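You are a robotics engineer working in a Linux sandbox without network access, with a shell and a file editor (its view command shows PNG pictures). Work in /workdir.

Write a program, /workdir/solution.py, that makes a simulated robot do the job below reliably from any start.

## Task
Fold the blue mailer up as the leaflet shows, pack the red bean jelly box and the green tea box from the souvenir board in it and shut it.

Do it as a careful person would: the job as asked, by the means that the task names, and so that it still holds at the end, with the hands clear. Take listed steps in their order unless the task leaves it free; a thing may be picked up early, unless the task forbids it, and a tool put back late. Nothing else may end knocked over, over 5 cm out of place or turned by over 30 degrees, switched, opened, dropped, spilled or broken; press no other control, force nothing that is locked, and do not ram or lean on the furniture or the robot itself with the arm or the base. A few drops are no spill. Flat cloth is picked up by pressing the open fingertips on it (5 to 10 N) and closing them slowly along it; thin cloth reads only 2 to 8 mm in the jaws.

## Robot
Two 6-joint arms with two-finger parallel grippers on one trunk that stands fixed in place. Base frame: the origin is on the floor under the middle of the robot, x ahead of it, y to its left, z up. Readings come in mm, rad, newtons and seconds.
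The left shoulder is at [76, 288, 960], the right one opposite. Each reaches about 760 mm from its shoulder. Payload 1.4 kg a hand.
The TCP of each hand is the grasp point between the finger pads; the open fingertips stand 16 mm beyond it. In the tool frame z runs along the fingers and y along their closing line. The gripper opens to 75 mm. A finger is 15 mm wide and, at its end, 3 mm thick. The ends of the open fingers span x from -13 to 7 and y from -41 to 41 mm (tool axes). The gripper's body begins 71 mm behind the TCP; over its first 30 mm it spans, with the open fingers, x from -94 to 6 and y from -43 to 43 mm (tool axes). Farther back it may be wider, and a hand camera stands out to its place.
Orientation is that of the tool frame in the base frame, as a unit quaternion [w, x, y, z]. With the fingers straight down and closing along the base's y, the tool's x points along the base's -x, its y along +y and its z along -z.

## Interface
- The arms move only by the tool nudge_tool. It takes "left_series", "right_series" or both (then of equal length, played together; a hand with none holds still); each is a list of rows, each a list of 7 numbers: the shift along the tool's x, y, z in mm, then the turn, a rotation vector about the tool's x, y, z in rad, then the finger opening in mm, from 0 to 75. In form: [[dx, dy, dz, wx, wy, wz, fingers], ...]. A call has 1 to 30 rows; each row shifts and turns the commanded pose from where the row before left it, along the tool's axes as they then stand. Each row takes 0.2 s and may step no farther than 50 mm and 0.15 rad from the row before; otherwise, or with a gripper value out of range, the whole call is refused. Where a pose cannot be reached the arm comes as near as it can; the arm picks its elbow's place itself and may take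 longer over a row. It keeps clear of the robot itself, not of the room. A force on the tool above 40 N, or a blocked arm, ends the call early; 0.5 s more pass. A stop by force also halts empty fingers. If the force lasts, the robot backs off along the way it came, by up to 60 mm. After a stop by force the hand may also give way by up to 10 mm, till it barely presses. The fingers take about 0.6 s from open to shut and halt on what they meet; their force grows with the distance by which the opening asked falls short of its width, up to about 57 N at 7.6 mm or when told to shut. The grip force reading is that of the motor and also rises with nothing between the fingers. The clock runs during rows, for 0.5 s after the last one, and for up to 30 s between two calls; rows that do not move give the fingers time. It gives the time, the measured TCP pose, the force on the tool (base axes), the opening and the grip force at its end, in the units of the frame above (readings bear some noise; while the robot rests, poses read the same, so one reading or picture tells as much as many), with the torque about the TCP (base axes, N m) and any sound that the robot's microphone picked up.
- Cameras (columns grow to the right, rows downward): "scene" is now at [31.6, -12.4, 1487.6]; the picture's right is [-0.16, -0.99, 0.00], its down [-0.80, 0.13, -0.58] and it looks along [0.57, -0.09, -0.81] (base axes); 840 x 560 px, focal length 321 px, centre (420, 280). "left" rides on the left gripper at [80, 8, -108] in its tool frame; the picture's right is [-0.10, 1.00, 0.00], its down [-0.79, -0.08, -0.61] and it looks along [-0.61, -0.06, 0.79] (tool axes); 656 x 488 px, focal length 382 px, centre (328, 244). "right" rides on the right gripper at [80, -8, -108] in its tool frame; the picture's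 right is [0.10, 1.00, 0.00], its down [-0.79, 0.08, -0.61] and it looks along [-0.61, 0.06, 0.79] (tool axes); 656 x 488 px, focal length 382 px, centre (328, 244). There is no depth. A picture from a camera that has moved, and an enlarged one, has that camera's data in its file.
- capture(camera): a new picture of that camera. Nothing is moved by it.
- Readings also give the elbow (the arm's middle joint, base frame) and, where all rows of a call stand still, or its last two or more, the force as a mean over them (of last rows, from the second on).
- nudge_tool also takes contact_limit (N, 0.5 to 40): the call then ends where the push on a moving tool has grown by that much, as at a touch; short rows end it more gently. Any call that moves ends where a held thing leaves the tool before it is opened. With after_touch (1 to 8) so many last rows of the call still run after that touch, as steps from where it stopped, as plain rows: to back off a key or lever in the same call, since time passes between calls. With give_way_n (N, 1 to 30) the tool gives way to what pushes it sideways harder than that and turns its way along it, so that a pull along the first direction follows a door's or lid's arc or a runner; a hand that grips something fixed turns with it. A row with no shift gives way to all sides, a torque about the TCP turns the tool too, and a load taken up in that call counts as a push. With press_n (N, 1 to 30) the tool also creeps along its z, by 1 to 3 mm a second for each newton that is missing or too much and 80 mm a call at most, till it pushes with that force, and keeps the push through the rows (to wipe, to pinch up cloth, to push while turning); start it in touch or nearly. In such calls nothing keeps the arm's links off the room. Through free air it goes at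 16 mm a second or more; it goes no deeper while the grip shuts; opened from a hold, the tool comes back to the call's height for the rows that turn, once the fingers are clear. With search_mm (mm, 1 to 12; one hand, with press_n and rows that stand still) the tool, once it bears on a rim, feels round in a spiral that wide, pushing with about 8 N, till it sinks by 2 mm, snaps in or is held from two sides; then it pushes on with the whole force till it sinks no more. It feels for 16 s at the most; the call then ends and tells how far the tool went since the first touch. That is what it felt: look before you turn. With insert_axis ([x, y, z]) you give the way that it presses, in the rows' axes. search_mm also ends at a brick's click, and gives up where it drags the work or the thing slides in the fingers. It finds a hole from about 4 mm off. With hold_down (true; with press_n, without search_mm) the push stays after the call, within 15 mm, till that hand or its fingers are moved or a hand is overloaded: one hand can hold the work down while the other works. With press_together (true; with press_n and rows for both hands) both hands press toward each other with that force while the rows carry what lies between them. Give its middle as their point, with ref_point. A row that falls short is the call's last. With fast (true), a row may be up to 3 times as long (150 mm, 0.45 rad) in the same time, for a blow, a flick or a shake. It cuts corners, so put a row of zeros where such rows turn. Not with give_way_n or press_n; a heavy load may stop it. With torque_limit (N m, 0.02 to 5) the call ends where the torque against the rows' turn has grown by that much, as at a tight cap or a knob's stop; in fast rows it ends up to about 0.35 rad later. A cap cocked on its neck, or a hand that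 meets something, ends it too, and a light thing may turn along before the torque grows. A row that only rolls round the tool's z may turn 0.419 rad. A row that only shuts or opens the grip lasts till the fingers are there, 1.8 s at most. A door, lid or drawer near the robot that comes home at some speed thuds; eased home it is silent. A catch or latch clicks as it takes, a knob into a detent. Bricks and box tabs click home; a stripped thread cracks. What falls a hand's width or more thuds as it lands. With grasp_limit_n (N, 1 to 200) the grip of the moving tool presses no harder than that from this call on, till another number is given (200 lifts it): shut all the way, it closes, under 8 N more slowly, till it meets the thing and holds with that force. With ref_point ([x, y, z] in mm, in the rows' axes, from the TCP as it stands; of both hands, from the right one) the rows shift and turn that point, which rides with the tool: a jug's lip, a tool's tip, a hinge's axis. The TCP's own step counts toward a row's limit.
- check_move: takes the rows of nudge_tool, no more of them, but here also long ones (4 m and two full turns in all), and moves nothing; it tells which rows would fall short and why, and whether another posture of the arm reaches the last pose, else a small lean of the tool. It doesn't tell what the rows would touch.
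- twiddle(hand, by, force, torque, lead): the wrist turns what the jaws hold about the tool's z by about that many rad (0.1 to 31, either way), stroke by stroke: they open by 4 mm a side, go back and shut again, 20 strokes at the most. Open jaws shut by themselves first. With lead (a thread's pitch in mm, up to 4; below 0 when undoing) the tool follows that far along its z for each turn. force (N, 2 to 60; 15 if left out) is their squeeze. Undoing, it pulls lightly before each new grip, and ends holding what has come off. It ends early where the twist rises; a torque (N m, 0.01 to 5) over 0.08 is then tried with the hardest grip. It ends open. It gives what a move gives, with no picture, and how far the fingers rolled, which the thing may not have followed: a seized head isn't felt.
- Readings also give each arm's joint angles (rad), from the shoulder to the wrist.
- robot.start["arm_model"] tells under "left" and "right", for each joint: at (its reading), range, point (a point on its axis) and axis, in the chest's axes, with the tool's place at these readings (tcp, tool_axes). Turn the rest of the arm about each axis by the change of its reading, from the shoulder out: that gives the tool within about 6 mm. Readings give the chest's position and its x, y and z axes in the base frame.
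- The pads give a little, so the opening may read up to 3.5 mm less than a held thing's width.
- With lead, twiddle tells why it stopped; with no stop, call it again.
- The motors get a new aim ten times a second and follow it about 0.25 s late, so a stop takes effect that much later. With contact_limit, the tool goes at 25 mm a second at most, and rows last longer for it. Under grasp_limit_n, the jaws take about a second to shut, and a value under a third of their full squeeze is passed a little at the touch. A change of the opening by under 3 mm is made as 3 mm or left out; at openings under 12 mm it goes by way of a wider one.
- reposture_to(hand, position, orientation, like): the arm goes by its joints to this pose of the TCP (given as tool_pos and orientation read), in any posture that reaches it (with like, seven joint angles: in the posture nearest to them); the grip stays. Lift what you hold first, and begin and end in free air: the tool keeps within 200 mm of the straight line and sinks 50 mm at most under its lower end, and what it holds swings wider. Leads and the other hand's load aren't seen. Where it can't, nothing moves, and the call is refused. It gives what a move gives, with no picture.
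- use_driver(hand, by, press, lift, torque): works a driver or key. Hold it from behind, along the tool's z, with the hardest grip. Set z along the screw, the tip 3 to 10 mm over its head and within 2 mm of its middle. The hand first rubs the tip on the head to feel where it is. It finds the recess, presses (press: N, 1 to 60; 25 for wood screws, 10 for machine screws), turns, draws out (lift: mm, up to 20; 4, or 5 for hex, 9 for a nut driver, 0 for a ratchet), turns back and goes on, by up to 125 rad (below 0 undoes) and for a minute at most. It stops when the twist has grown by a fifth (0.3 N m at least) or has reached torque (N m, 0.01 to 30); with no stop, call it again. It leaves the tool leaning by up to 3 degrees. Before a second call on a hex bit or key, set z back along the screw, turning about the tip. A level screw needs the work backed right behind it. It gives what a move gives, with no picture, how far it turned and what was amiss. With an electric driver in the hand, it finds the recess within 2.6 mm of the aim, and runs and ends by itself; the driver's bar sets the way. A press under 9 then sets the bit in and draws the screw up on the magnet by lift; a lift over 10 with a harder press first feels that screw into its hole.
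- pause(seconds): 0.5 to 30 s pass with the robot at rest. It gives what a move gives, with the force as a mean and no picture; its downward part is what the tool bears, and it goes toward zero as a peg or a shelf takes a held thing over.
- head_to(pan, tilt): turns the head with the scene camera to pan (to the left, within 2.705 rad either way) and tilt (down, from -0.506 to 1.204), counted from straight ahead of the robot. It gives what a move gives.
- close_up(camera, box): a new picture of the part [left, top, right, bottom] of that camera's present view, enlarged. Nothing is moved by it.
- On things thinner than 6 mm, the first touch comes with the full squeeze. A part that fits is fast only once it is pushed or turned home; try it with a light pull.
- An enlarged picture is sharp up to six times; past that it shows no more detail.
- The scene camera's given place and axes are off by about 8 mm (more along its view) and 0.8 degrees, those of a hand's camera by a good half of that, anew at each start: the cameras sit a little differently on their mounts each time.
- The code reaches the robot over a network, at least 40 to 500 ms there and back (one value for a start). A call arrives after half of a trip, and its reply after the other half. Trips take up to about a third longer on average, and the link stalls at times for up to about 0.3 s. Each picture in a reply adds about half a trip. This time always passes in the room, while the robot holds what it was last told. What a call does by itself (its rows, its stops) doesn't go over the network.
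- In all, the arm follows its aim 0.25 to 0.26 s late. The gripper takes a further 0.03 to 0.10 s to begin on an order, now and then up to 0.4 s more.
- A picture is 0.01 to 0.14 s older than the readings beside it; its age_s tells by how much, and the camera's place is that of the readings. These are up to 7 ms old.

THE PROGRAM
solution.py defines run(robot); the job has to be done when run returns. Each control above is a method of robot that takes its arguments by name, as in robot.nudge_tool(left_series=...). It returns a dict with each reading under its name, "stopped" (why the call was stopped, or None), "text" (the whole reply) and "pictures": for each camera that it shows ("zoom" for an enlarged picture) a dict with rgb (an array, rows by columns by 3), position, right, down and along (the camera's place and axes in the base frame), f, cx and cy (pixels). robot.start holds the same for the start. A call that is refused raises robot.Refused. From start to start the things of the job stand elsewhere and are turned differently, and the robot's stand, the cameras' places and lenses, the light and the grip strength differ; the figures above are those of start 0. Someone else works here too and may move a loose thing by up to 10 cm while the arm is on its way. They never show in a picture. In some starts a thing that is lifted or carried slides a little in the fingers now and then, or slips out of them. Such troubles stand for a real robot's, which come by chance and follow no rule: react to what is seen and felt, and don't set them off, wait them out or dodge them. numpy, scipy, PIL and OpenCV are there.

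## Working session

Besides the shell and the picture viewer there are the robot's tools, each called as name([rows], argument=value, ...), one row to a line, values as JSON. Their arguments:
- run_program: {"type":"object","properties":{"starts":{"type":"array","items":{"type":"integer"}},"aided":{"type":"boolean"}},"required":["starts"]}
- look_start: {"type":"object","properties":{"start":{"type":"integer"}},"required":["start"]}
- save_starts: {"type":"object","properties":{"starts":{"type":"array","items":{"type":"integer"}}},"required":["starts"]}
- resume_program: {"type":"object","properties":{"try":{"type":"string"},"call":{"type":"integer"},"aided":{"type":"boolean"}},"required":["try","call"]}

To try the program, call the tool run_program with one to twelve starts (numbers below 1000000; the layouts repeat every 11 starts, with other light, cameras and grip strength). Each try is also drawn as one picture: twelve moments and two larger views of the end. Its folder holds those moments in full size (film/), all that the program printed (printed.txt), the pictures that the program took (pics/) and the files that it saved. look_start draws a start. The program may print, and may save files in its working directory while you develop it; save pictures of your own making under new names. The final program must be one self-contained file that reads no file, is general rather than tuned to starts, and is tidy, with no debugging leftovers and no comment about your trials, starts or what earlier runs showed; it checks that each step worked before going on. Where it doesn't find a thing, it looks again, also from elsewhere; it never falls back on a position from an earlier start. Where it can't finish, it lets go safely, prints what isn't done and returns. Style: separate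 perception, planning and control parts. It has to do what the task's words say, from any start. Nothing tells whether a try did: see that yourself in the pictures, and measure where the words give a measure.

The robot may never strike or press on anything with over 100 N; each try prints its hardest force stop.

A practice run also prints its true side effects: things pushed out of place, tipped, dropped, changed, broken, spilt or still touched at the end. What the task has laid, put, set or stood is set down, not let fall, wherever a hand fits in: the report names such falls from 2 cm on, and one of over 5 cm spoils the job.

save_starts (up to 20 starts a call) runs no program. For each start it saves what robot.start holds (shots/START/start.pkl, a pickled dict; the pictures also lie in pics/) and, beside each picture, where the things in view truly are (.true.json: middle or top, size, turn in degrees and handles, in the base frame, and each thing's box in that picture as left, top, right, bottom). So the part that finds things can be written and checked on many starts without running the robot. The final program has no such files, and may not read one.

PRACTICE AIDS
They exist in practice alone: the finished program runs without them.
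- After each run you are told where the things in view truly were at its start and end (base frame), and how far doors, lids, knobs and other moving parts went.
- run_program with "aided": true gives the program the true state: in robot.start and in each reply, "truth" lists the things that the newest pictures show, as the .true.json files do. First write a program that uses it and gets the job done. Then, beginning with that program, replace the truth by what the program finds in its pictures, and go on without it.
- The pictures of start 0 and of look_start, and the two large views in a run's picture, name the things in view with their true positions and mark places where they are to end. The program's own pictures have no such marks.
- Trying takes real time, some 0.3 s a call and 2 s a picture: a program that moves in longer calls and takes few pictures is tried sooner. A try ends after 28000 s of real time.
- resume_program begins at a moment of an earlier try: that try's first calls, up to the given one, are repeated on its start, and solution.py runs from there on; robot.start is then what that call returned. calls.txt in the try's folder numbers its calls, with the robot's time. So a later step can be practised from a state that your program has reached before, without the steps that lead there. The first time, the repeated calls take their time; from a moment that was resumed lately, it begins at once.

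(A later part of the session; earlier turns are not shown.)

```bash
cd /workdir && wc -l src/*.py && cat dev/mk.sh dev/e44.py dev/tail.py
```

```text
    90 src/10_geometry.py
   153 src/20_mailer.py
   163 src/30_arm.py
   146 src/40_vision.py
    58 src/42_scene.py
    57 src/43_goods.py
   191 src/44_tracker.py
   323 src/45_planning.py
   199 src/50_control.py
    54 src/60_hands.py
   165 src/65_eyes.py
   627 src/70_job.py
   223 src/80_steps.py
  2449 total
#!/bin/bash
cd /workdir; cat src/[1-8]*.py dev/aid.py "$@" dev/tail.py > solution.py; python -m py_compile solution.py
TRIES=5
DEV['marks']=False

_run=run
def run(robot):
    try: _run(robot); _print('DONE',end=' ')
    except BaseException as e:
        _print('EXC',repr(e)[:200],[(f.name,f.lineno) for f in traceback.extract_tb(e.__traceback__)][2:])
    _print(' '.join(DEV['hist']),f'cpu {time.process_time():.0f} wall {time.time()-DEV["t0"]:.0f}')
```

```bash
cd /workdir && cat src/70_job.py
```

```text
# ---------------------------------------------------------------------------
# The job
# ---------------------------------------------------------------------------
def cheapest(routes):
    return min(routes, key=lambda route: route.cost, default=NO_ROUTE)


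class Straddles:
    """The ways to set the jaws across a flap: places along its crease, leans in its plane, and either finger inside."""

    def __init__(self, name, places, leans):
        self.name = name
        self.along, self.lean, self.flip = np.array([(a, b, c) for a in places for b in leans for c in SIDES], float).T
        self.axes = np.array([turn(Z, lean) @ axes_from(-Y, y=Z * flip) for lean, flip in zip(self.lean, self.flip)])
        self.corner = TIP - np.outer(np.sign(self.axes[:, 1, 0].round(3)), X) * FINGER_EDGE
        self.cost = (self.lean / 15) ** 2

    def stop(self, mailer, radius, angle, tool, grip, push=NO_PUSH, inner=0.0, under=0.0):
        """The fingertips' leading corner, `inner` towards the inner finger, lies at a radius and angle from the crease.

        The tool stands as if it held the flap at the angle `tool`.
        """
        return Stop(mailer.around(self.name, self.along, radius, angle, under),
                    mailer.crease(self.name).R @ turn(X, tool) @ self.axes, mailer.card(without=[self.name]),
                    grip, push, self.corner + np.outer(self.flip, Y) * inner)

    def astride(self, mailer, radius, angle, tool):
        """Two stops that bring the open jaws down over the edge of a flap, which may lie aslant between them."""
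        slant = (LENGTH[self.name] - radius) * math.sin(math.radians(tool - angle))
        stop = self.stop(mailer, radius, angle, tool, round(abs(slant)) + 17, NO_PUSH, slant / 2)
        return [stop._replace(at=stop.at + Z * (LENGTH[self.name] - radius + 10)), stop]


def poke(mailer, name, along, angle, radius, under=5.0, force=0.0, shift=NO_PUSH):
    """The stop at which the shut fingertips push a panel, which stands at an angle, square to its face."""
    shape = mailer.bent({name: angle})
    push = shape.crease(name).R @ turn(X, angle) @ Z * force
    shape = shape.loaded(name, shape.around(name, along, radius, angle), push)
    return Stop(shape.around(name, along, radius, angle, under) + shift, ANY_AXES, shape.card(), 0, push, BALL)


SET = 0.6                   # the share of a bend that a crease keeps when it is held for a while
OVERBEND = 148
UPRIGHT = 88
TUCK_BENT = {"lid": 14, "tuck": 65}
# How a side wall is rolled: angles of its three creases, the fingertip's radius, the tool's angle, opening and push.
ROLL = np.array([(50, 0, 0, 52, 65, 0, 0), (70, 8, 8, 52, 68, 20, 1), (90, 12, 10, 52, 72, 45, 2), (90, 40, 12, 53, 75, 62, 2),
                 (90, 68, 12, 54, 76, 72, 2), (90, 92, 14, 54, 78, 70, 3), (90, 95, 30, 55, 82, 61, 4), (90, 95, 48, 56, 86, 49, 5),
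                 (90, 95, 62, 57, 90, 35, 5)])
PLACES = {"front": (-60, -30, 30, 60), "tuck": (-40, 0, 40), "wing": (0,), "fear": (0,)}


class Skills:
    """What the hands can do with the mailer. Each skill has a planner, which lists routes, and carries out one route."""

    def __init__(self, eyes, hands, mailer):
        self.eyes, self.hands, self.body, self.room = eyes, hands, hands.body, hands.room
        self.mailer = mailer
        self.latched, self.pressed_home = set(), False
        self.tries, self.jams = Counter(), Counter()
        self.holder, self.parting = "right", []
        self.doubted = np.zeros(3)          # where a hand's camera last missed a box

    def clear(self):
        """Parks both arms; one may have to make way for the other."""
        waiting = [OTHER[self.holder], self.holder]
        for _ in range(4):
            for hand in list(waiting):
                with suppress(Trouble):
                    self.hands.park(hand, self.mailer)
                    waiting.remove(hand)
            if not waiting:
                return
            self.let_go(waiting)

    def let_go(self, hands=HANDS):
        """Frees the hands from their work: first the one that does not hold the mailer down."""
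        body = self.body
        for hand in sorted(hands, key=lambda hand: hand == self.holder):
            with suppress(Trouble):
                body.relax(hand)
                body.move({hand: [Aim(grip=min(75, body.opening(hand) + 16 * (body.opening(hand) > 1)))]}, wait=2, grasp_limit_n=200)
                self.hands.leave(hand, self.mailer)

    def held_routes(self, stops, cost, hands=HANDS):
        return [self.room.held_route(self.body.arms[hand], stops, cost) for hand in hands]

    def prise_routes(self, m, name):
        ways = Straddles(name, PLACES[name.rstrip("LR")], range(-36, 37, 12))
        grip = min(75, LENGTH[name] + 10)
        push = -Z * 27 - m.crease(name).R[:, 1] * 4
        tried = self.tries["raise the flap " + name]
        dip = (-3.2, -4.7, -2.5, -6)[tried % 4]
        stops = [ways.stop(m, -7, 0, 90 + dip, grip, -Z * 2, grip / 2 + 1.5, -CARD / 2)]
        stops += [ways.stop(m, -7, 0, 90 + roll, grip - 7, push, grip / 2 - 1, -CARD / 2) for roll in (dip, 7, 16, 28, 42)]
        cost = 2 * ways.cost + (tried > 1) * 4 * (ways.along != np.take(np.unique(ways.along), tried, mode="wrap"))
        return self.held_routes(stops, np.where([self.room.support(spot) > 5 for spot in stops[0].point], cost, np.inf))

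    def prise(self, route, name):
        """Raises a flat panel: one fingertip presses beside the crease, the other takes the edge, and the hand rolls."""
        m, body = self.mailer, self.body
        _, hand, aims, _ = route
        self.hands.reach(hand, aims[0], m, exactly=True)
        share = body.press(hand, aims[1].push * Z, 36 - 3 * self.jams["raise the flap " + name])
        aims = [aim._replace(push=aim.push * share) for aim in aims]
        body.move({hand: [aims[1]]}, wait=1, grasp_limit_n=12)
        body.move({hand: [Aim(grip=0)]}, wait=2)
        snug = max(body.opening(hand), LENGTH[name]) - 5.5
        self.mark("grip", hand, name)
        body.move({hand: [aim._replace(grip=grip) for aim, grip in zip(aims[2:], (0, 0, snug, snug))]}, step=22)
        self.mark("roll", hand, name)
        last = body.drives[hand].pose
        body.move({hand: [Aim(last, 75, NO_PUSH), Aim(last.shifted(Z * 5 - last.R[:, 2] * 10))]}, step=8, grasp_limit_n=200)
        self.mailer = m.bent({name: 19})
        self.hands.leave(hand, self.mailer)

    def front_routes(self, m, top=140):
        ways = Straddles("front", PLACES["front"], range(-36, 37, 12))
        now, r = m.angles["front"], LENGTH["front"] - 16
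        routes = []
        for first, turned in sorted({(max(now, a), b) for a in (40, 52, 64) for b in (130, 118)}):
            stops = ways.astride(m, r, now, first)
            stops += [ways.stop(m, r, angle, angle, 0, -Z * 3) for angle in np.linspace(first, turned, 6)]
            stops += [ways.stop(m, r, turned + (top - turned) * share, turned, 0, -Z * push, inner)
                      for share, push, inner in ((0.3, 4, -1), (0.65, 5, -3), (1, 7, -4))]
            stops += [ways.stop(m, r, top, turned, 20, NO_PUSH, -10, under) for under in (10, 75)]
            routes += self.held_routes(stops, ways.cost + (first - now) ** 2 / 400 + (130 - turned) / 4)
        return routes

    def fold_front(self, route, name="front"):
        """Takes the raised front wall by its edge, folds it right over and presses it down."""
        m, body = self.mailer, self.body
        _, hand, aims, _ = route
        self.take(hand, aims)
        self.mark("pinch", hand, name)
        body.move({hand: aims[3:8]}, step=20)
        self.mark("turned", hand, name)
        body.move({hand: aims[8:11]}, step=15, wait=1, grasp_limit_n=8)
        self.overbend(hand, name, -Z, 1.5)
        self.mark("press", hand, name)
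        body.move({hand: aims[11:]}, step=10, grasp_limit_n=200)
        self.mailer = m.bent({name: 78})
        self.hands.leave(hand, self.mailer)

    def take(self, hand, aims, squeeze=200):
        """Pinches a flap: over it, astride it, and with it in line with the fingers."""
        body = self.body
        self.hands.reach(hand, aims[0], self.mailer)
        body.settle(hand)
        body.move({hand: [aims[1]]}, step=10, grasp_limit_n=squeeze)
        body.move({hand: [Aim(grip=aims[1].grip - 15 if aims[1].grip > 26 else 0)]}, wait=1)
        body.move({hand: [aims[2]]}, step=10, wait=1)
        if body.opening(hand) < 1:
            raise Trouble("the flap is not between the fingers")

    def slide_routes(self, m, name, frames):
        ways = Straddles(name, PLACES[name.rstrip("LR")], range(-45, 46, 15))
        now, r = m.angles[name], LENGTH[name] - 22
        routes = []
        for first, last in sorted({(max(now, a), max(now, b)) for a in (42, 62, 80) for b in (42, 65, 88)}):
            rest = max(now, rest_angle(max(first, last)))
            stops = ways.astride(m, r, now, first)
            stops += [ways.stop(m.moved(frame), r, angle, angle, 0, -Z * 2) for frame, angle in zip(frames, np.linspace(first, last, len(frames)))]
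            stops += ways.astride(m.moved(frames[-1]), r, rest, last)[::-1]
            routes += self.held_routes(stops, ways.cost / 2 + (first - now) ** 2 / 300 + (last - now) / 30 + np.linalg.norm(PANELS[name].hinge) / 40)
        return routes

    def slide(self, way):
        """Slides the mailer by a raised flap along a way, or as much of it as one hold allows; tells if it did."""
        m, plans = self.mailer, []
        for frames, fine in ((way[::3], 0), (way[:13:2], 12), (way[:7], 24)):
            route = cheapest(route for name in m.handles() for route in self.slide_routes(m, name, frames))
            plans.append((route.cost + fine, route, frames[-1]))
            if route.cost < 15:
                break
        cost, (_, hand, aims, _), end = min(plans, key=lambda plan: plan[0])
        if not math.isfinite(cost):
            return False
        self.take(hand, aims)
        self.mark("taken", hand)
        self.body.move({hand: aims[3:-2]}, step=20)
        self.body.settle(hand, 4, 2, math.inf)
        self.mark("there", hand)
        self.mailer = m.moved(end)
        self.body.relax(hand)
        self.body.move({hand: [aims[-2]._replace(grip=aims[-2].grip - 12), *aims[-2:]]}, step=10)
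        self.hands.leave(hand, self.mailer)
        return True

    def lift_routes(self, m):
        ways = Straddles("tuck", PLACES["tuck"], range(-45, 46, 15))
        back, lid, tuck = (m.angles[name] for name in ("back", "lid", "tuck"))
        routes = []
        for first, top in ((a, b) for a in (45, 70) for b in (135, 125, 115)):
            stops = ways.astride(m, 36, tuck, max(tuck, first - back - lid))
            for angle, tool in np.linspace((back, max(back + lid + tuck, first)), (top, top - 10), 8):
                shape = m.bent({"back": angle, "lid": lid if angle == back else 0})
                stops.append(ways.stop(shape, 36, tool - angle - shape.angles["lid"], tool - angle - shape.angles["lid"], 0,
                                       shape.panels["lid"].R[:, 1] * 6 * (angle > back)))
            stops += [ways.stop(m.bent({"back": angle}), 36, -10, -10, 0) for angle in (0.85 * top, 0.7 * top)]
            stops += ways.astride(m.bent({"back": SET * top, "lid": 0}), 36, 3, -5)[::-1]
            routes += [self.with_holder(m, route, stops, [(x, y, -y / 30) for x in (-60, 0, 60) for y in (-40, -20)], 15)
                       for route in self.held_routes(stops, ways.cost / 2 + np.abs(ways.along) / 20 + (first - 45) / 15 + (135 - top) / 5)]
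        return routes

    def lift_lid(self, route):
        """Takes the lid by its raised tuck flap and draws it up, taut, so that the back wall rises with it."""
        body = self.body
        hand, aims = self.hold_for(route)
        self.take(hand, aims)
        self.mark("taken", hand, "back")
        body.move({hand: aims[3:6]}, step=12)
        self.mark("half", hand, "back")
        body.move({hand: aims[6:-4]}, step=12)
        self.mark("up", hand, "back")
        body.move({hand: [Aim(push=NO_PUSH)]})
        body.pause(8)
        self.mark("held", hand, "back")
        body.move({hand: aims[-4:]}, step=15)
        self.end(hand, {"back": 66, "tuck": 5})

    def back_routes(self, m):
        now, routes = m.angles["back"], []
        for x in (-55, 0, 55):
            places = [(now, 115, 30), (now, 115, 12)] + [(a, r, 5, 2.5) for a, r in zip(np.linspace(now + 5, 130, 4), (115, 115, 110, 90))]
            places += [(OVERBEND, 55, 5, 4), (120, 80, 8), (100, 100, 8), (88, 120, 16)]
            spots = [(side * far, y, abs(side * far - x) / 30) for side in SIDES for far, y in ((115, -30), (140, -44), (185, -38))]
            routes += self.poke_routes(m, [poke(m, "back", x, *place) for place in places], spots, 15)
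        return routes

    def overbend(self, hand, name, way, under):
        """Presses a wall, whose ears by now bear on the side panels, just so far over and keeps it there for a while."""
        body, force, held = self.body, 8, 0
        while held < 5:
            body.move({hand: [Aim(push=way * force)]}, wait=5)
            _, y, z = self.mailer.crease(name).local(body.pose(hand)(body.drives[hand].at))
            lack = OVERBEND - math.degrees(math.atan2(z, y) + under / math.hypot(y, z))
            self.mark("%.0f N %.0f" % (force, OVERBEND - lack), hand, name)
            held += lack < 2.5 or force == 19 or held > 0
            force = np.clip(force + np.clip(lack - 1, -4, 2.5), 3, 19)

    def fold_back(self, route):
        """A fingertip pushes the back wall over from behind, so far that it springs back no more than to upright."""
        body = self.body
        hand, aims = self.begin(route)
        body.follow(hand, aims[1:2], within=4)
        body.move({hand: aims[2:-3]}, step=15)
        self.overbend(hand, "back", unit(unit(aims[-4].push) - Z), 4)
        body.move({hand: aims[-3:]}, step=15)
        self.end(hand, {"back": SET * OVERBEND})

    def true_routes(self, m, name):
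        now, routes = m.angles[name], []
        for x in (-70, 70):
            for r in (52, 100)[:1 + (name == "back")]:
                places = [(now, r, 25), (now, r, 10), ((now + 92) / 2, r, 5, 1), (92, r, 4, 330 / r), (88, r, 8), (85, r, 16)]
                routes += self.poke_routes(m, [poke(m, name, x, *place) for place in places], [(x, 0, 0) for x in (-50, 0, 50)], 15)
        return routes

    def true_up(self, route, name):
        """Pushes a wall that has sagged until its ears stand on the floor."""
        body = self.body
        hand, aims = self.begin(route)
        body.follow(hand, aims[1:3], within=3)
        body.move({hand: aims[3:4]}, step=8)
        self.mark("push", hand, name)
        body.pause(8)
        self.mark("held", hand, name)
        body.move({hand: aims[4:]}, step=4)
        self.end(hand, {name: UPRIGHT})

    def with_holder(self, m, route, stops, spots, force=12):
        """Adds the other hand, pressing on one of the spots (x, y, cost), to a route."""
< truncated lines 274-356 >
...      self.mark("under", hand, "outer" + SUFFIX[side])
        body.move({hand: aims[3:-2]}, step=12)
        self.mark("up", hand, "outer" + SUFFIX[side])
        body.pause(8)
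        body.move({hand: aims[-2:]}, step=12)
        self.end(hand, {"outer" + SUFFIX[side]: 50})

    def side_routes(self, m, side):
        outer, top, inner = (part + SUFFIX[side] for part in ("outer", "top", "inner"))
        ways = Straddles(inner, (-25, -12, 0, 12, 25), range(-48, 49, 8))
        now = [m.angles[name] for name in (outer, top, inner)]

        def stop(wall, strip, flap, radius, tool, grip, force=0, under=2):
            shape = m.bent({outer: wall, top: strip, "front": UPRIGHT})
            push = (shape.crease(inner).R @ turn(X, flap) @ Z if flap < 30 else -Z) * force
            return ways.stop(shape, radius, flap, tool - wall - strip, grip, push, grip / 2 + 1, under)

        curl, curls = now[1] + now[2], ROLL[:, 1] + ROLL[:, 2]
        if curl < 45:
            stops = [stop(*now, 52, 66, 0, under=under) for under in (30, 12)]
            stops += [stop(*row) for row in ROLL[ROLL[:, 0] + curls > sum(now) + 15]]
        else:
            radius, tool, grip = (np.interp(curl, curls, ROLL[:, k]) for k in (3, 4, 5))
            stops = [stop(wall, *now[1:], radius, tool - 0.8 * (90 - wall), min(grip + 6, 75), under=5) for wall in np.linspace(now[0], 90, 3)]
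            stops.insert(0, stops[0]._replace(at=stops[0].at + Z * curl / 2.5))
            stops += [stop(*row) for row in ROLL[curls > curl + 10]]
        stops += [stop(90, 90, 90, radius, 90, 30, under=10) for radius in (56, -20)]
        routes = self.held_routes(stops, ways.cost / 4 + np.abs(ways.along) / 25)
        if m.angles["outer" + SUFFIX[-side]] > 80:
            return [self.with_holder(m, route, stops, [(-side * x, y, 0) for x in (30, 55, 90) for y in (-25, 0)]) for route in routes]
        return [self.with_front_held(m, route, stops) for route in routes]

    def with_front_held(self, m, route, stops, side=0, lift=0):
        """Adds the other hand, holding the front wall upright and down, to a route."""
        if not math.isfinite(route.cost):
            return route
        ways = Straddles("front", (-side * 25, -side * 45) if side else (-65, -45, -25, 25, 45, 65), range(-60, 61, 10))
        now = m.angles["front"]
        points = swept(stops).points
        card = Card(points[m.frame.local(points)[:, 1] > -50], {})
        holds = ways.astride(m, 35, now, 85) + [ways.stop(m, 35, UPRIGHT, 85, 0),
                                                ways.stop(m, 35, UPRIGHT, UPRIGHT, 0, -Z * 12 * (not lift))._replace(card=card)]
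        holds += ways.astride(m, 35, max(now, 55), 85)[::-1]
        hold = self.room.held_route(self.body.arms[OTHER[route.hand]], holds, ways.cost / 8 + np.abs(ways.along) / 20,
                                    arm_solid(self.body.arms[route.hand], route.aims))
        return route._replace(cost=route.cost + hold.cost, hold=hold.aims)

    def roll_side(self, route, side):
        """Rolls a raised side wall over the ears and squeezes its tabs home."""
        body = self.body
        hand, aims = self.begin(route)
        body.clicked = False
        for aim in aims[1:-2]:
            body.follow(hand, [aim], within=4)
            self.mark("r", hand, "inner" + SUFFIX[side])
        low = aims[-2].pose.shifted(-Z * 7)
        for attempt in range(3):
            if attempt:
                body.relax(hand)
                body.move({hand: [Aim(grip=30), aims[-3]._replace(push=-Z * 4 * attempt)]}, wait=1, grasp_limit_n=200)
            body.move({hand: [Aim(low, 10, -Z * 4), Aim(grip=0)]}, step=8, wait=2)
            self.mark("sq", hand, "inner" + SUFFIX[side])
            if not body.clicked and body.opening(hand) < 11:
                body.move({hand: [Aim(), Aim(), Aim(push=-Z * 20)]}, wait=5, grasp_limit_n=7)
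                self.mark("top", hand, "inner" + SUFFIX[side])
            if body.clicked:
                break
        if body.clicked or self.mailer.angles["outer" + SUFFIX[side]] > ROLLED:
            self.latched.add(side)
        body.relax(hand)
        body.move({hand: [Aim(grip=30), aims[-2], aims[-1]]}, step=15, grasp_limit_n=200)
        self.end(hand, {part + SUFFIX[side]: 90 for part in ("outer", "top", "inner")} | {"front": UPRIGHT})

    def wing_routes(self, m, name, to, rest):
        now, r = m.angles[name], LENGTH[name] - 10
        low = -16 * np.sign(m.crease(name).R[2, 0])
        stops = [poke(m, name, low, now, radius, 14) for radius in (r + 25, r)]
        stops += [poke(m, name, low, angle, r, 5, 1.8) for angle in np.linspace(now + 8, to, 2 + int((to - now) / 25))]
        stops += [poke(m, name, low, angle, r, under) for angle, under in ((0.8 * to, 8), (rest, 18))]
        return [self.with_front_held(m, self.room.route(arm, stops), stops) for arm in self.body.arms.values()]

    def pack_routes(self, m, good, berth):
        along, lean, skew, tilt, flip, end = np.array(list(product((-12, 0, 12), range(-48, 49, 6), range(-20, 21, 10), (-8, 0, 8), SIDES, SIDES))).T
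        axes = turns(X, tilt) @ turns(Z, skew) @ turns(Y, lean + 180) @ turns(Z, 90 + 90 * flip)
        corner = TIP - np.outer(np.sign(axes[:, 2, 0].round(3)), X) * FINGER_EDGE - np.outer(np.abs(tilt) / 3, -Z)
        there = m.frame.R @ turns(Z, 90 * end)
        width = good.size[1]
        wide = width + 14 if m.holds(good.frame.p) else 75

        def stop(foot, R, height, grip):
            return Stop(foot + along[:, None] * R[..., 0] + Z * (5 + height), R @ axes, m.card(), grip, NO_PUSH, corner)

        stops = [stop(good.frame.p, good.frame.R, height, grip) for height, grip in ((45, wide), (0, wide), (60 + 30 * (wide < 75), width))]
        stops += [stop(m.frame(berth - Y * short), there, height, width + wider)
                  for short, height, wider in ((45, 92, 0), (5, 88, 0), (3, 30, 0), (0, 0, 0), (0, 0, 9), (0, 80, 9))]
        cost = (lean / 30) ** 2 + np.abs(along) / 10 + (skew / 10) ** 2 + np.abs(tilt) / 4
        bare = Room(self.room.table)
        bare.slack = self.room.slack

        def with_carry(arm):
            route = bare.held_route(arm, stops, cost)
            if not math.isfinite(route.cost):
                return route
            taken, lifted, gate = (aim.pose for aim in route.aims[1:4])
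            return route._replace(cost=route.cost + self.room.carry_way(arm, lifted, gate, m.card(), NOTHING, taken.local(good.skin()))[0] / 15)

        return [with_carry(arm) for arm in self.body.arms.values()]

    def pack(self, route, good, _):
        """Takes a box gently by its sides and sets it down in the mailer, or back where it was if it can't get there."""
        m, body = self.mailer, self.body
        _, hand, aims, _ = route
        self.pick(hand, aims, good)
        off = Frame(aims[1].pose.local(body.pose(hand).p) * (X + Z))
        taken, lifted, gate, over, low, berth = (aim.pose @ off for aim in aims[1:7])
        load = taken.local(good.skin())
        try:
            self.check_held(hand, good)
            body.move({hand: [Aim(lifted)]}, step=12, wait=2)
            self.check_held(hand, good)
            self.hands.carry(hand, gate, load, m)
            self.mark("carried", hand)
            for pose in (over, low):
                self.check_held(hand, good)
                body.follow(hand, [Aim(pose)], within=2)
                self.mark("over", hand)
            self.check_held(hand, good)
        except Trouble:
            if body.opening(hand) > 12:
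                body.relax(hand)
                body.move({hand: [Aim(body.pose(hand).shifted(Z * (gate.p[2] - body.pose(hand).p[2])))]}, step=12)
                self.hands.carry(hand, lifted, load, m)
                self.set_down(hand, taken)
            raise
        self.set_down(hand, berth)
        self.hands.leave(hand, m)

    def pick(self, hand, aims, good):
        body = self.body
        self.hands.reach(hand, aims[0], self.mailer)
        body.settle(hand)
        self.mark("above", hand)
        trusted = self.mailer.holds(good.frame.p) or np.linalg.norm(good.frame.p - self.doubted) < 5
        if not trusted and not self.eyes.is_under_hand(hand, good):
            self.doubted = good.frame.p
            raise Trouble("the box is not where it was seen")
        body.follow(hand, aims[1:2], within=2)
        body.move({hand: [Aim(grip=min(aims[1].grip, max(good.size[1:]) + 14))]})
        body.move({hand: [Aim(grip=0)]}, wait=9, grasp_limit_n=6)
        self.mark("gripped %s" % body.miss(hand), hand)

    def check_held(self, hand, good):
        if not 12 < self.body.opening(hand) < max(good.size[1:]) + 10:
            raise Trouble("the box is not in the fingers as it should be")

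    def set_down(self, hand, pose):
        body = self.body
        body.move({hand: [Aim(pose), Aim(push=-Z * 3)]}, step=6)
        self.mark("down", hand)
        body.move({hand: [Aim(pose, min(75, body.opening(hand) + 10), NO_PUSH), Aim(), Aim(), Aim(pose.shifted(Z * 80))]}, step=10, grasp_limit_n=200)
        self.mark("off", hand)

    def with_rim_held(self, m, stops, cost, side):
        return [self.with_holder(m, route, stops, [(side * 90, y, abs(y) / 20) for y in (20, 0, -20)], 13)
                for route in self.held_routes(stops, cost)]

    def open_routes(self, m):
        lid, tuck, routes = m.angles["lid"], m.angles["tuck"], []
        for side, tool in ((side, tool) for side in SIDES for tool in (55, 35)):
            ways = Straddles("tuck", (side * 10, side * 30), range(-45, 46, 15))
            first = min(tuck, tool - lid)
            stops = ways.astride(m, 38, tuck, first)
            stops += [ways.stop(m.bent({"lid": a}), 38, b, b, 0) for a, b in np.linspace((lid, first), (-12, 15), 5)]
            stops += ways.astride(m.bent({"lid": 0}), 38, max(tuck, 5), 10)[::-1]
            routes += self.with_rim_held(m, stops, ways.cost / 4 + (55 - tool) / 8, side)
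        return routes

    def open_lid(self, route):
        """Takes a lid that leans over the mailer by its tuck flap and sets it upright."""
        body = self.body
        hand, aims = self.hold_for(route)
        self.take(hand, aims)
        body.move({hand: aims[3:-2]}, step=15)
        body.pause(4)
        body.move({hand: aims[-2:]}, step=10)
        self.end(hand, {"lid": 0})

    def bend_routes(self, m):
        lid, tuck, routes = m.angles["lid"], m.angles["tuck"], []
        for side, tool in ((side, tool) for side in SIDES for tool in (55, 42)):
            ways = Straddles("tuck", (side * 10, side * 30), range(-45, 46, 15))
            stops = ways.astride(m, 38, tuck, tuck)
            stops += [ways.stop(m.bent({"lid": a}), 38, b, b, 0) for a, b in [*np.linspace((lid, tuck), (tool - 103, 103), 4), (tool - 56, 56)]]
            for ahead, bend, force, under in ((0, 58, 0, 4), (13, 70, 3, 2), (19, 85, 4, 2), (24, 100, 4, 2), (28, 112, 4, 2), (15, 66, 0, 10)):
                shape = m.bent({"lid": tool - 58 + ahead, "tuck": bend})
                stops.append(ways.stop(shape, 38, bend, 58 - ahead, 28, shape.panels["tuck"].R[:, 2] * force, -14, under))
            stops += [stops[-1]._replace(at=stops[-1].at + Z * 30)]
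            routes += self.with_rim_held(m, stops, ways.cost / 4 + (55 - tool) / 8, side)
        route = cheapest(routes)
        if math.isfinite(route.cost):           # the bent flap will bar the front wall, by which the mailer is slid
            route = route._replace(cost=route.cost + min(30, cheapest(self.tuck_routes(m.bent(TUCK_BENT))).cost))
        return [route]

    def bend_tuck(self, route):
        """The jaws turn the tuck flap as far as the wrist allows, then open and push its edge on round."""
        body = self.body
        hand, aims = self.hold_for(route)
        self.take(hand, aims)
        body.move({hand: aims[3:6]}, step=15)
        self.mark("bent", hand, "tuck")
        body.pause(6)
        body.move({hand: aims[6:8]}, step=15, wait=1)
        self.mark("open", hand, "tuck")
        for aim in aims[8:12]:
            body.move({hand: [aim]}, step=8)
            self.mark("v", hand, "tuck")
        body.settle(hand, 3, 2, 25)
        body.pause(4)
        body.move({hand: aims[12:]}, step=10)
        self.end(hand, TUCK_BENT)

    def tuck_routes(self, m):
        lid, tuck, routes = m.angles["lid"], m.angles["tuck"], []
        for side, least in ((side, least) for side in SIDES for least in (-20, -8)):
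            ways = Straddles("tuck", (side * 20, side * 40), range(-45, 46, 15))

            def stop(lid, tuck, slack, force=0, under=2, radius=35):
                shape = m.bent({"lid": lid, "tuck": tuck})
                _, y, z = turn(X, tuck) @ Y * radius + Y * 36
                grip = min(75, math.hypot(y, z) + slack)
                return ways.stop(shape, radius, tuck, max(least - lid, math.degrees(math.atan2(z, y)) - 90), grip, shape.panels["tuck"].R[:, 2] * force, grip / 2, under)

            first = stop(lid, tuck, 16, 0, 6)
            stops = [first._replace(at=first.at + Z * 25), first]
            stops += [stop(a, b, 8, 3) for a, b in np.linspace((lid, tuck), (45, 112), 4)[1:]]
            stops += [stop(57, 112, 6, 3), stop(68, 110, 6, 3), stop(74, 108, 6, 3, radius=30), stop(71, 104, 14, radius=30)]
            stops += [stops[-1]._replace(at=stops[-1].at + Z * 35)]
            routes += self.with_rim_held(m, stops, ways.cost / 2 + (20 + least) / 10, side)
        return routes

    def tuck_in(self, route):
        """The jaws, astride the lid's front edge, squeeze the tuck flap in and lead it down behind the front wall."""
        body = self.body
        hand, aims = self.begin(route)
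        for aim in aims[1:-2]:
            body.follow(hand, [aim], within=2.5)
            self.mark("s", hand, "tuck")
        self.mark("in", hand, "tuck", pic=True)
        body.pause(5)
        body.move({hand: aims[-2:]}, step=8)
        self.end(hand, {"lid": 68, "tuck": 104})

    def shut_routes(self, m):
        stops = [poke(m, "lid", 0, m.angles["lid"], 90, under) for under in (25, 10)]
        stops += [poke(m.bent({"tuck": 90}), "lid", 0, 90, 90, under) for under in (5, 30)]
        return [self.room.route(arm, stops) for arm in self.body.arms.values()]

    def shut(self, route):
        """Presses the lid home."""
        body = self.body
        _, hand, aims, _ = route
        self.hands.reach(hand, aims[0], self.mailer)
        body.settle(hand)
        body.move({hand: [aims[1], aims[2]._replace(push=-Z * 4), Aim(push=-Z * 12)]}, step=6, wait=3)
        self.mark("home", hand, "lid", pic=True)
        self.pressed_home = self.mailer.frame.local(body.pose(hand)(TIP))[2] < 72
        body.pause(8)
        body.move({hand: [Aim(push=NO_PUSH), aims[3]]}, step=8)
        self.mailer = self.mailer.bent({"lid": 90, "tuck": 90})
        self.hands.leave(hand, self.mailer)
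```

```bash
cd /workdir && cat src/80_steps.py
```

```text
# ---------------------------------------------------------------------------
# The job: look, and do the first thing that is not yet as the leaflet shows
# ---------------------------------------------------------------------------
# Stations: where before the robot (x, y, turn) both arms get at the mailer best.
FACING, BROADSIDE, ASLANT = (420, 130, -28), (410, 100, -89), (405, 120, -62)
DETOURS = np.array(list(product(range(-45, 106, 15), range(-150, 201, 25), range(-28, 29, 7))))
DETOUR_SCALE = np.array([50, 90, 14])
BERTH = 29                  # how far from the mailer's middle each box is to lie
TRIES = 7

Step = namedtuple("Step", "what station planner skill arguments", defaults=((),))


def get_ready(eyes, hands):
    """Finds the blank, calibrates the arms and the scene camera on it, and maps the table."""
    for hand in HANDS:
        hands.park(hand, Mailer(Frame()))
    for _ in range(3):
        seen = eyes.find_blank()
        before = eyes.view_of_blank(seen)
        hands.room = Room(seen.frame.p[2])
        hands.room.things = balls(map_table(eyes.whole, seen)[1] + Z * 25, 20)
        blank = survey(eyes, hands, seen, np.array([8, 8, 8, 1]))
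        after = eyes.view_of_blank(seen)
        if before and after and np.abs(before.local(seen.frame.local(seen.card().points)) - after.local(seen.frame.local(seen.card().points))).max() < 4:
            eyes.align(blank.frame @ before.towards(after, 0.5))
            outline, rims = map_table(eyes.scene_picture(), blank)
            hands.room = Room(blank.frame.p[2], outline)
            hands.room.things = balls(rims + Z * 8, 0)
            return Job(eyes, hands, blank)
    raise Trouble("the flat mailer did not lie still")


class Job(Skills):
    def __init__(self, eyes, hands, mailer):
        super().__init__(eyes, hands, mailer)
        self.seen = mailer
        self.loose = dict.fromkeys(GOODS)
        self.packed = {}                    # each packed box's corners in the mailer's frame
        self.slides, self.dead_ends = Counter(), Counter()

    def look(self):
        self.clear()
        self.mailer = self.seen = self.eyes.find_mailer(self.mailer, self.seen)
        self.latched = {side for side in self.latched if self.mailer.angles["outer" + SUFFIX[side]] > ROLLED}
        if len(self.latched) == 2:
            self.look_for_goods()

    def look_for_goods(self):
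        m, eyes = self.mailer, self.eyes
        table = np.c_[self.room.outline, np.full(len(self.room.outline), self.room.table)]
        for name, last in list(self.loose.items()):
            screened = last and sample(eyes.whole.mask(m.outlines()), eyes.whole.project(last.corners())).mean() > 100
            if screened and not self.tries["pack the " + name]:
                continue
            good = self.loose[name] = eyes.find_good(name, [m.frame.p, last.frame.p] if last else [], table, m)
            if good and m.holds(good.frame.p):
                corners = m.frame.local(good.corners())
                leaves_room = corners[:, 1].min() > -47 and np.abs(corners[:, 0]).max() < 78         # for the lid's flaps
                if leaves_room or self.tries["pack the " + name] > 3:
                    self.packed[name] = corners
                    del self.loose[name]

    def handle_step(self):
        """Raises one more flap by which the mailer can be slid."""
        m = self.mailer

        def cost(name):
            if name in m.handles() or m.crease(name).R[2, 2] < 0.99:
                return math.inf
            return cheapest(self.prise_routes(m, name)).cost + HANDLES[name] + 4 * self.tries["raise the flap " + name]

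        name = min(HANDLES, key=cost)
        return Step("raise the flap " + name, None, self.prise_routes, self.prise, (name,))

    def wall_step(self):
        a = self.mailer.angles
        if not self.mailer.handles():
            return self.handle_step()
        for name in ("front", "tuck")[:1 + (a["back"] < 40)]:
            if a[name] <= RAISED and (name == "front" or a["back"] < 8):
                return Step("raise the flap " + name, FACING, self.prise_routes, self.prise, (name,))
        if a["back"] < 40:
            return Step("lift the lid", FACING, self.lift_routes, self.lift_lid)
        for wall, least, planner, skill in (("front", 64, self.front_routes, self.fold_front), ("back", 71, self.back_routes, self.fold_back)):
            ear = max(wall[0] + "earL", wall[0] + "earR", key=a.get)
            if a[wall] < least and a[ear] < 55:
                flatten = Step("flatten the ear " + ear, FACING, self.sweep_routes, self.sweep, (ear, -5, 10))
                if a[ear] > 28 + 5 * self.tries[flatten.what]:          # it would prop its wall up
                    return flatten
                return Step("fold up the %s wall" % wall, FACING, planner, skill)
            upright = Step("set the %s wall upright" % wall, BROADSIDE, self.true_routes, self.true_up, (wall,))
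            if a[wall] < least - 4 - 8 * self.tries[upright.what]:
                return upright

    def side_step(self, sides):
        a = self.mailer.angles
        for name in (ear + SUFFIX[side] for ear in ("bear", "fear") for side in sides if a["outer" + SUFFIX[side]] < 30):
            if a[name] < 68:
                return Step("fold in the ear " + name, BROADSIDE, self.sweep_routes, self.sweep, (name, 143, 87))
        side = min(sides, key=lambda side: (a["outer" + SUFFIX[side]] < 30, a["wing" + SUFFIX[side]] > 24))
        wing = "wing" + SUFFIX[side]
        if a[wing] > 24:
            return Step("bend back the lid's " + wing, BROADSIDE, self.sweep_routes, self.sweep, (wing, -25, 12))
        if a["outer" + SUFFIX[side]] < 30:
            return Step("raise the side wall " + SUFFIX[side], BROADSIDE, self.raise_routes, self.raise_side, (side,))
        roll = Step("roll the side wall " + SUFFIX[side], BROADSIDE, self.side_routes, self.roll_side, (side,))
        upright = Step("set the back wall upright", BROADSIDE, self.true_routes, self.true_up, ("back",))
        return upright if len(sides) == 2 and a["back"] < 86 and self.tries[upright.what] < self.tries[roll.what] + 3 else roll

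    def berth(self, good):
        """Where in the mailer a box is to lie: beside the other one, or on it if that leaves no room."""
        if not self.packed:
            def cost(x):
                return sum(min(50, cheapest(self.pack_routes(self.mailer, box, (x if box is good else -x, 4, CARD))).cost)
                           for box in self.loose.values() if box)

            return min(BERTH, -BERTH, key=cost), 4, CARD
        (other,) = self.packed.values()
        side = -np.sign(other[:, 0].mean())
        x = max(BERTH, (side * other[:, 0]).max() + good.size[1] / 2 + 10)
        return (side * x, 4, CARD) if x + good.size[1] / 2 < 70 else (other[:, 0].mean(), 4, other[:, 2].max())

    def pack_step(self):
        a = self.mailer.angles
        if a["lid"] > 14 and a["tuck"] < 52 and (self.loose or min(a["wingL"], a["wingR"]) < 60):
            return Step("open the lid", ASLANT, self.open_routes, self.open_lid)
        for name, good in self.loose.items():
            if not good:
                raise Trouble("the %s was not found" % name)
            return Step("pack the " + name, ASLANT, self.pack_routes, self.pack, (good, self.berth(good)))

    def lid_step(self):
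        m = self.mailer
        a = m.angles
        _, y, z = m.frame.local(m.around("tuck", 0, LENGTH["tuck"], a["tuck"]))
        if y > -56 and z < 66:
            shut = Step("shut the lid", None, self.shut_routes, self.shut)
            return None if self.pressed_home and a["lid"] >= (87 if self.tries[shut.what] < 2 else 82) else shut
        for name in ("wingL", "wingR"):
            if a[name] < 86 and a["lid"] < 20:
                return Step("fold in the lid's " + name, ASLANT, self.wing_routes, self.sweep, (name, 162, 98))
        if a["tuck"] < 52:
            return Step("bend the tuck flap", ASLANT, self.bend_routes, self.bend_tuck)
        return Step("tuck the lid in", ASLANT, self.tuck_routes, self.tuck_in)

    def next_step(self):
        sides = [side for side in (-1, 1) if side not in self.latched]
        return (len(sides) == 2 and self.wall_step()) or (sides and self.side_step(sides)) or self.pack_step() or self.lid_step()

    def awkwardness(self, frames, spare):
        """Costs for the mailer's standing over the table's edge or close to other things."""
        overhang = np.array([max(0, spare - 5 - self.room.support(frame(OUTLINES["floor"]))) for frame in frames])
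        gaps = self.room.clearances(self.mailer, frames)
        return np.where(gaps < spare / 2, np.inf, (overhang / 8) ** 2 + (np.maximum(0, 1.5 * spare - gaps) / 7) ** 2)

    def better_way(self, step, cost):
        """The way to a place near the step's station at which it costs clearly less, or None."""
        frames = [Frame([x, y, self.room.table], turn(Z, yaw)) for x, y, yaw in step.station + DETOURS]
        detours = DETOURS / DETOUR_SCALE
        costs = (detours ** 2).sum(1) + self.awkwardness(frames, 22)
        best, best_way, planned = cost - 2, None, 0
        while costs.min() + 4 < min(best, 40) and planned < (12 if best_way else 30):
            k = np.argmin(costs)
            detour, way = self.room.slide_way(self.mailer, frames[k])
            if way:
                total = costs[k] + detour + cheapest(step.planner(self.mailer.moved(frames[k]), *step.arguments)).cost
                best, best_way = min((best, best_way), (total, way), key=lambda plan: plan[0])
            planned += 1 if way else 0.3
            costs[np.linalg.norm(detours - detours[k], axis=1) < 0.55] = np.inf
        return best_way

    def attempt(self, step):
        """Does a step, or first slides the mailer to where the arms can do it."""
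        self.room.slack = 6 * self.dead_ends[step.what]
        route = cheapest(step.planner(self.mailer, *step.arguments))
        cost = route.cost + self.awkwardness([self.mailer.frame], 0)[0]
        self.mark("STEP %s: %s %.1f %.1f" % (step.what, route.hand, route.cost, cost))
        if step.station and cost > 8 + 2 * self.slides[step.what] and self.slides[step.what] < TRIES:
            way = self.better_way(step, cost + 6 - 3 * self.slides[step.what])
            if way:
                self.slides[step.what] += 1
                if not self.slide(way):
                    self.attempt(self.handle_step())
                return
        self.tries[step.what] += 1
        if not math.isfinite(route.cost):
            self.dead_ends[step.what] += 1
            raise Trouble("no way was found to " + step.what)
        step.skill(route, *step.arguments)

    def work(self):
        self.look_for_goods()
        self.look()
        while step := self.next_step():
            if self.tries[step.what] >= TRIES:
                raise Trouble("could not " + step.what)
            try:
                self.attempt(step)
            except Trouble as trouble:
                print("Trying to %s: %s" % (step.what, trouble))
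                self.jams[step.what] += "force" in str(trouble)
                self.let_go()
            self.look()

    def undone(self):
        parts = ["the mailer is not folded up"] * (len(self.latched) < 2) + ["the %s is not packed" % name for name in self.loose]
        return ", ".join(parts + ["the lid is not shut"])


def run(robot):
    body, job = Body(robot), None
    eyes, hands = Eyes(body), Hands(body, Room(USUAL_TABLE + 60))
    try:
        job = get_ready(eyes, hands)
        job.work()
        print("The mailer is folded up, packed and shut.")
    except (Trouble, robot.Refused) as trouble:
        job = job or Job(eyes, hands, Mailer(Frame()))
        job.let_go()
        with suppress(Trouble):
            job.clear()
        print("Gave up (%s): %s." % (trouble, job.undone()))
```

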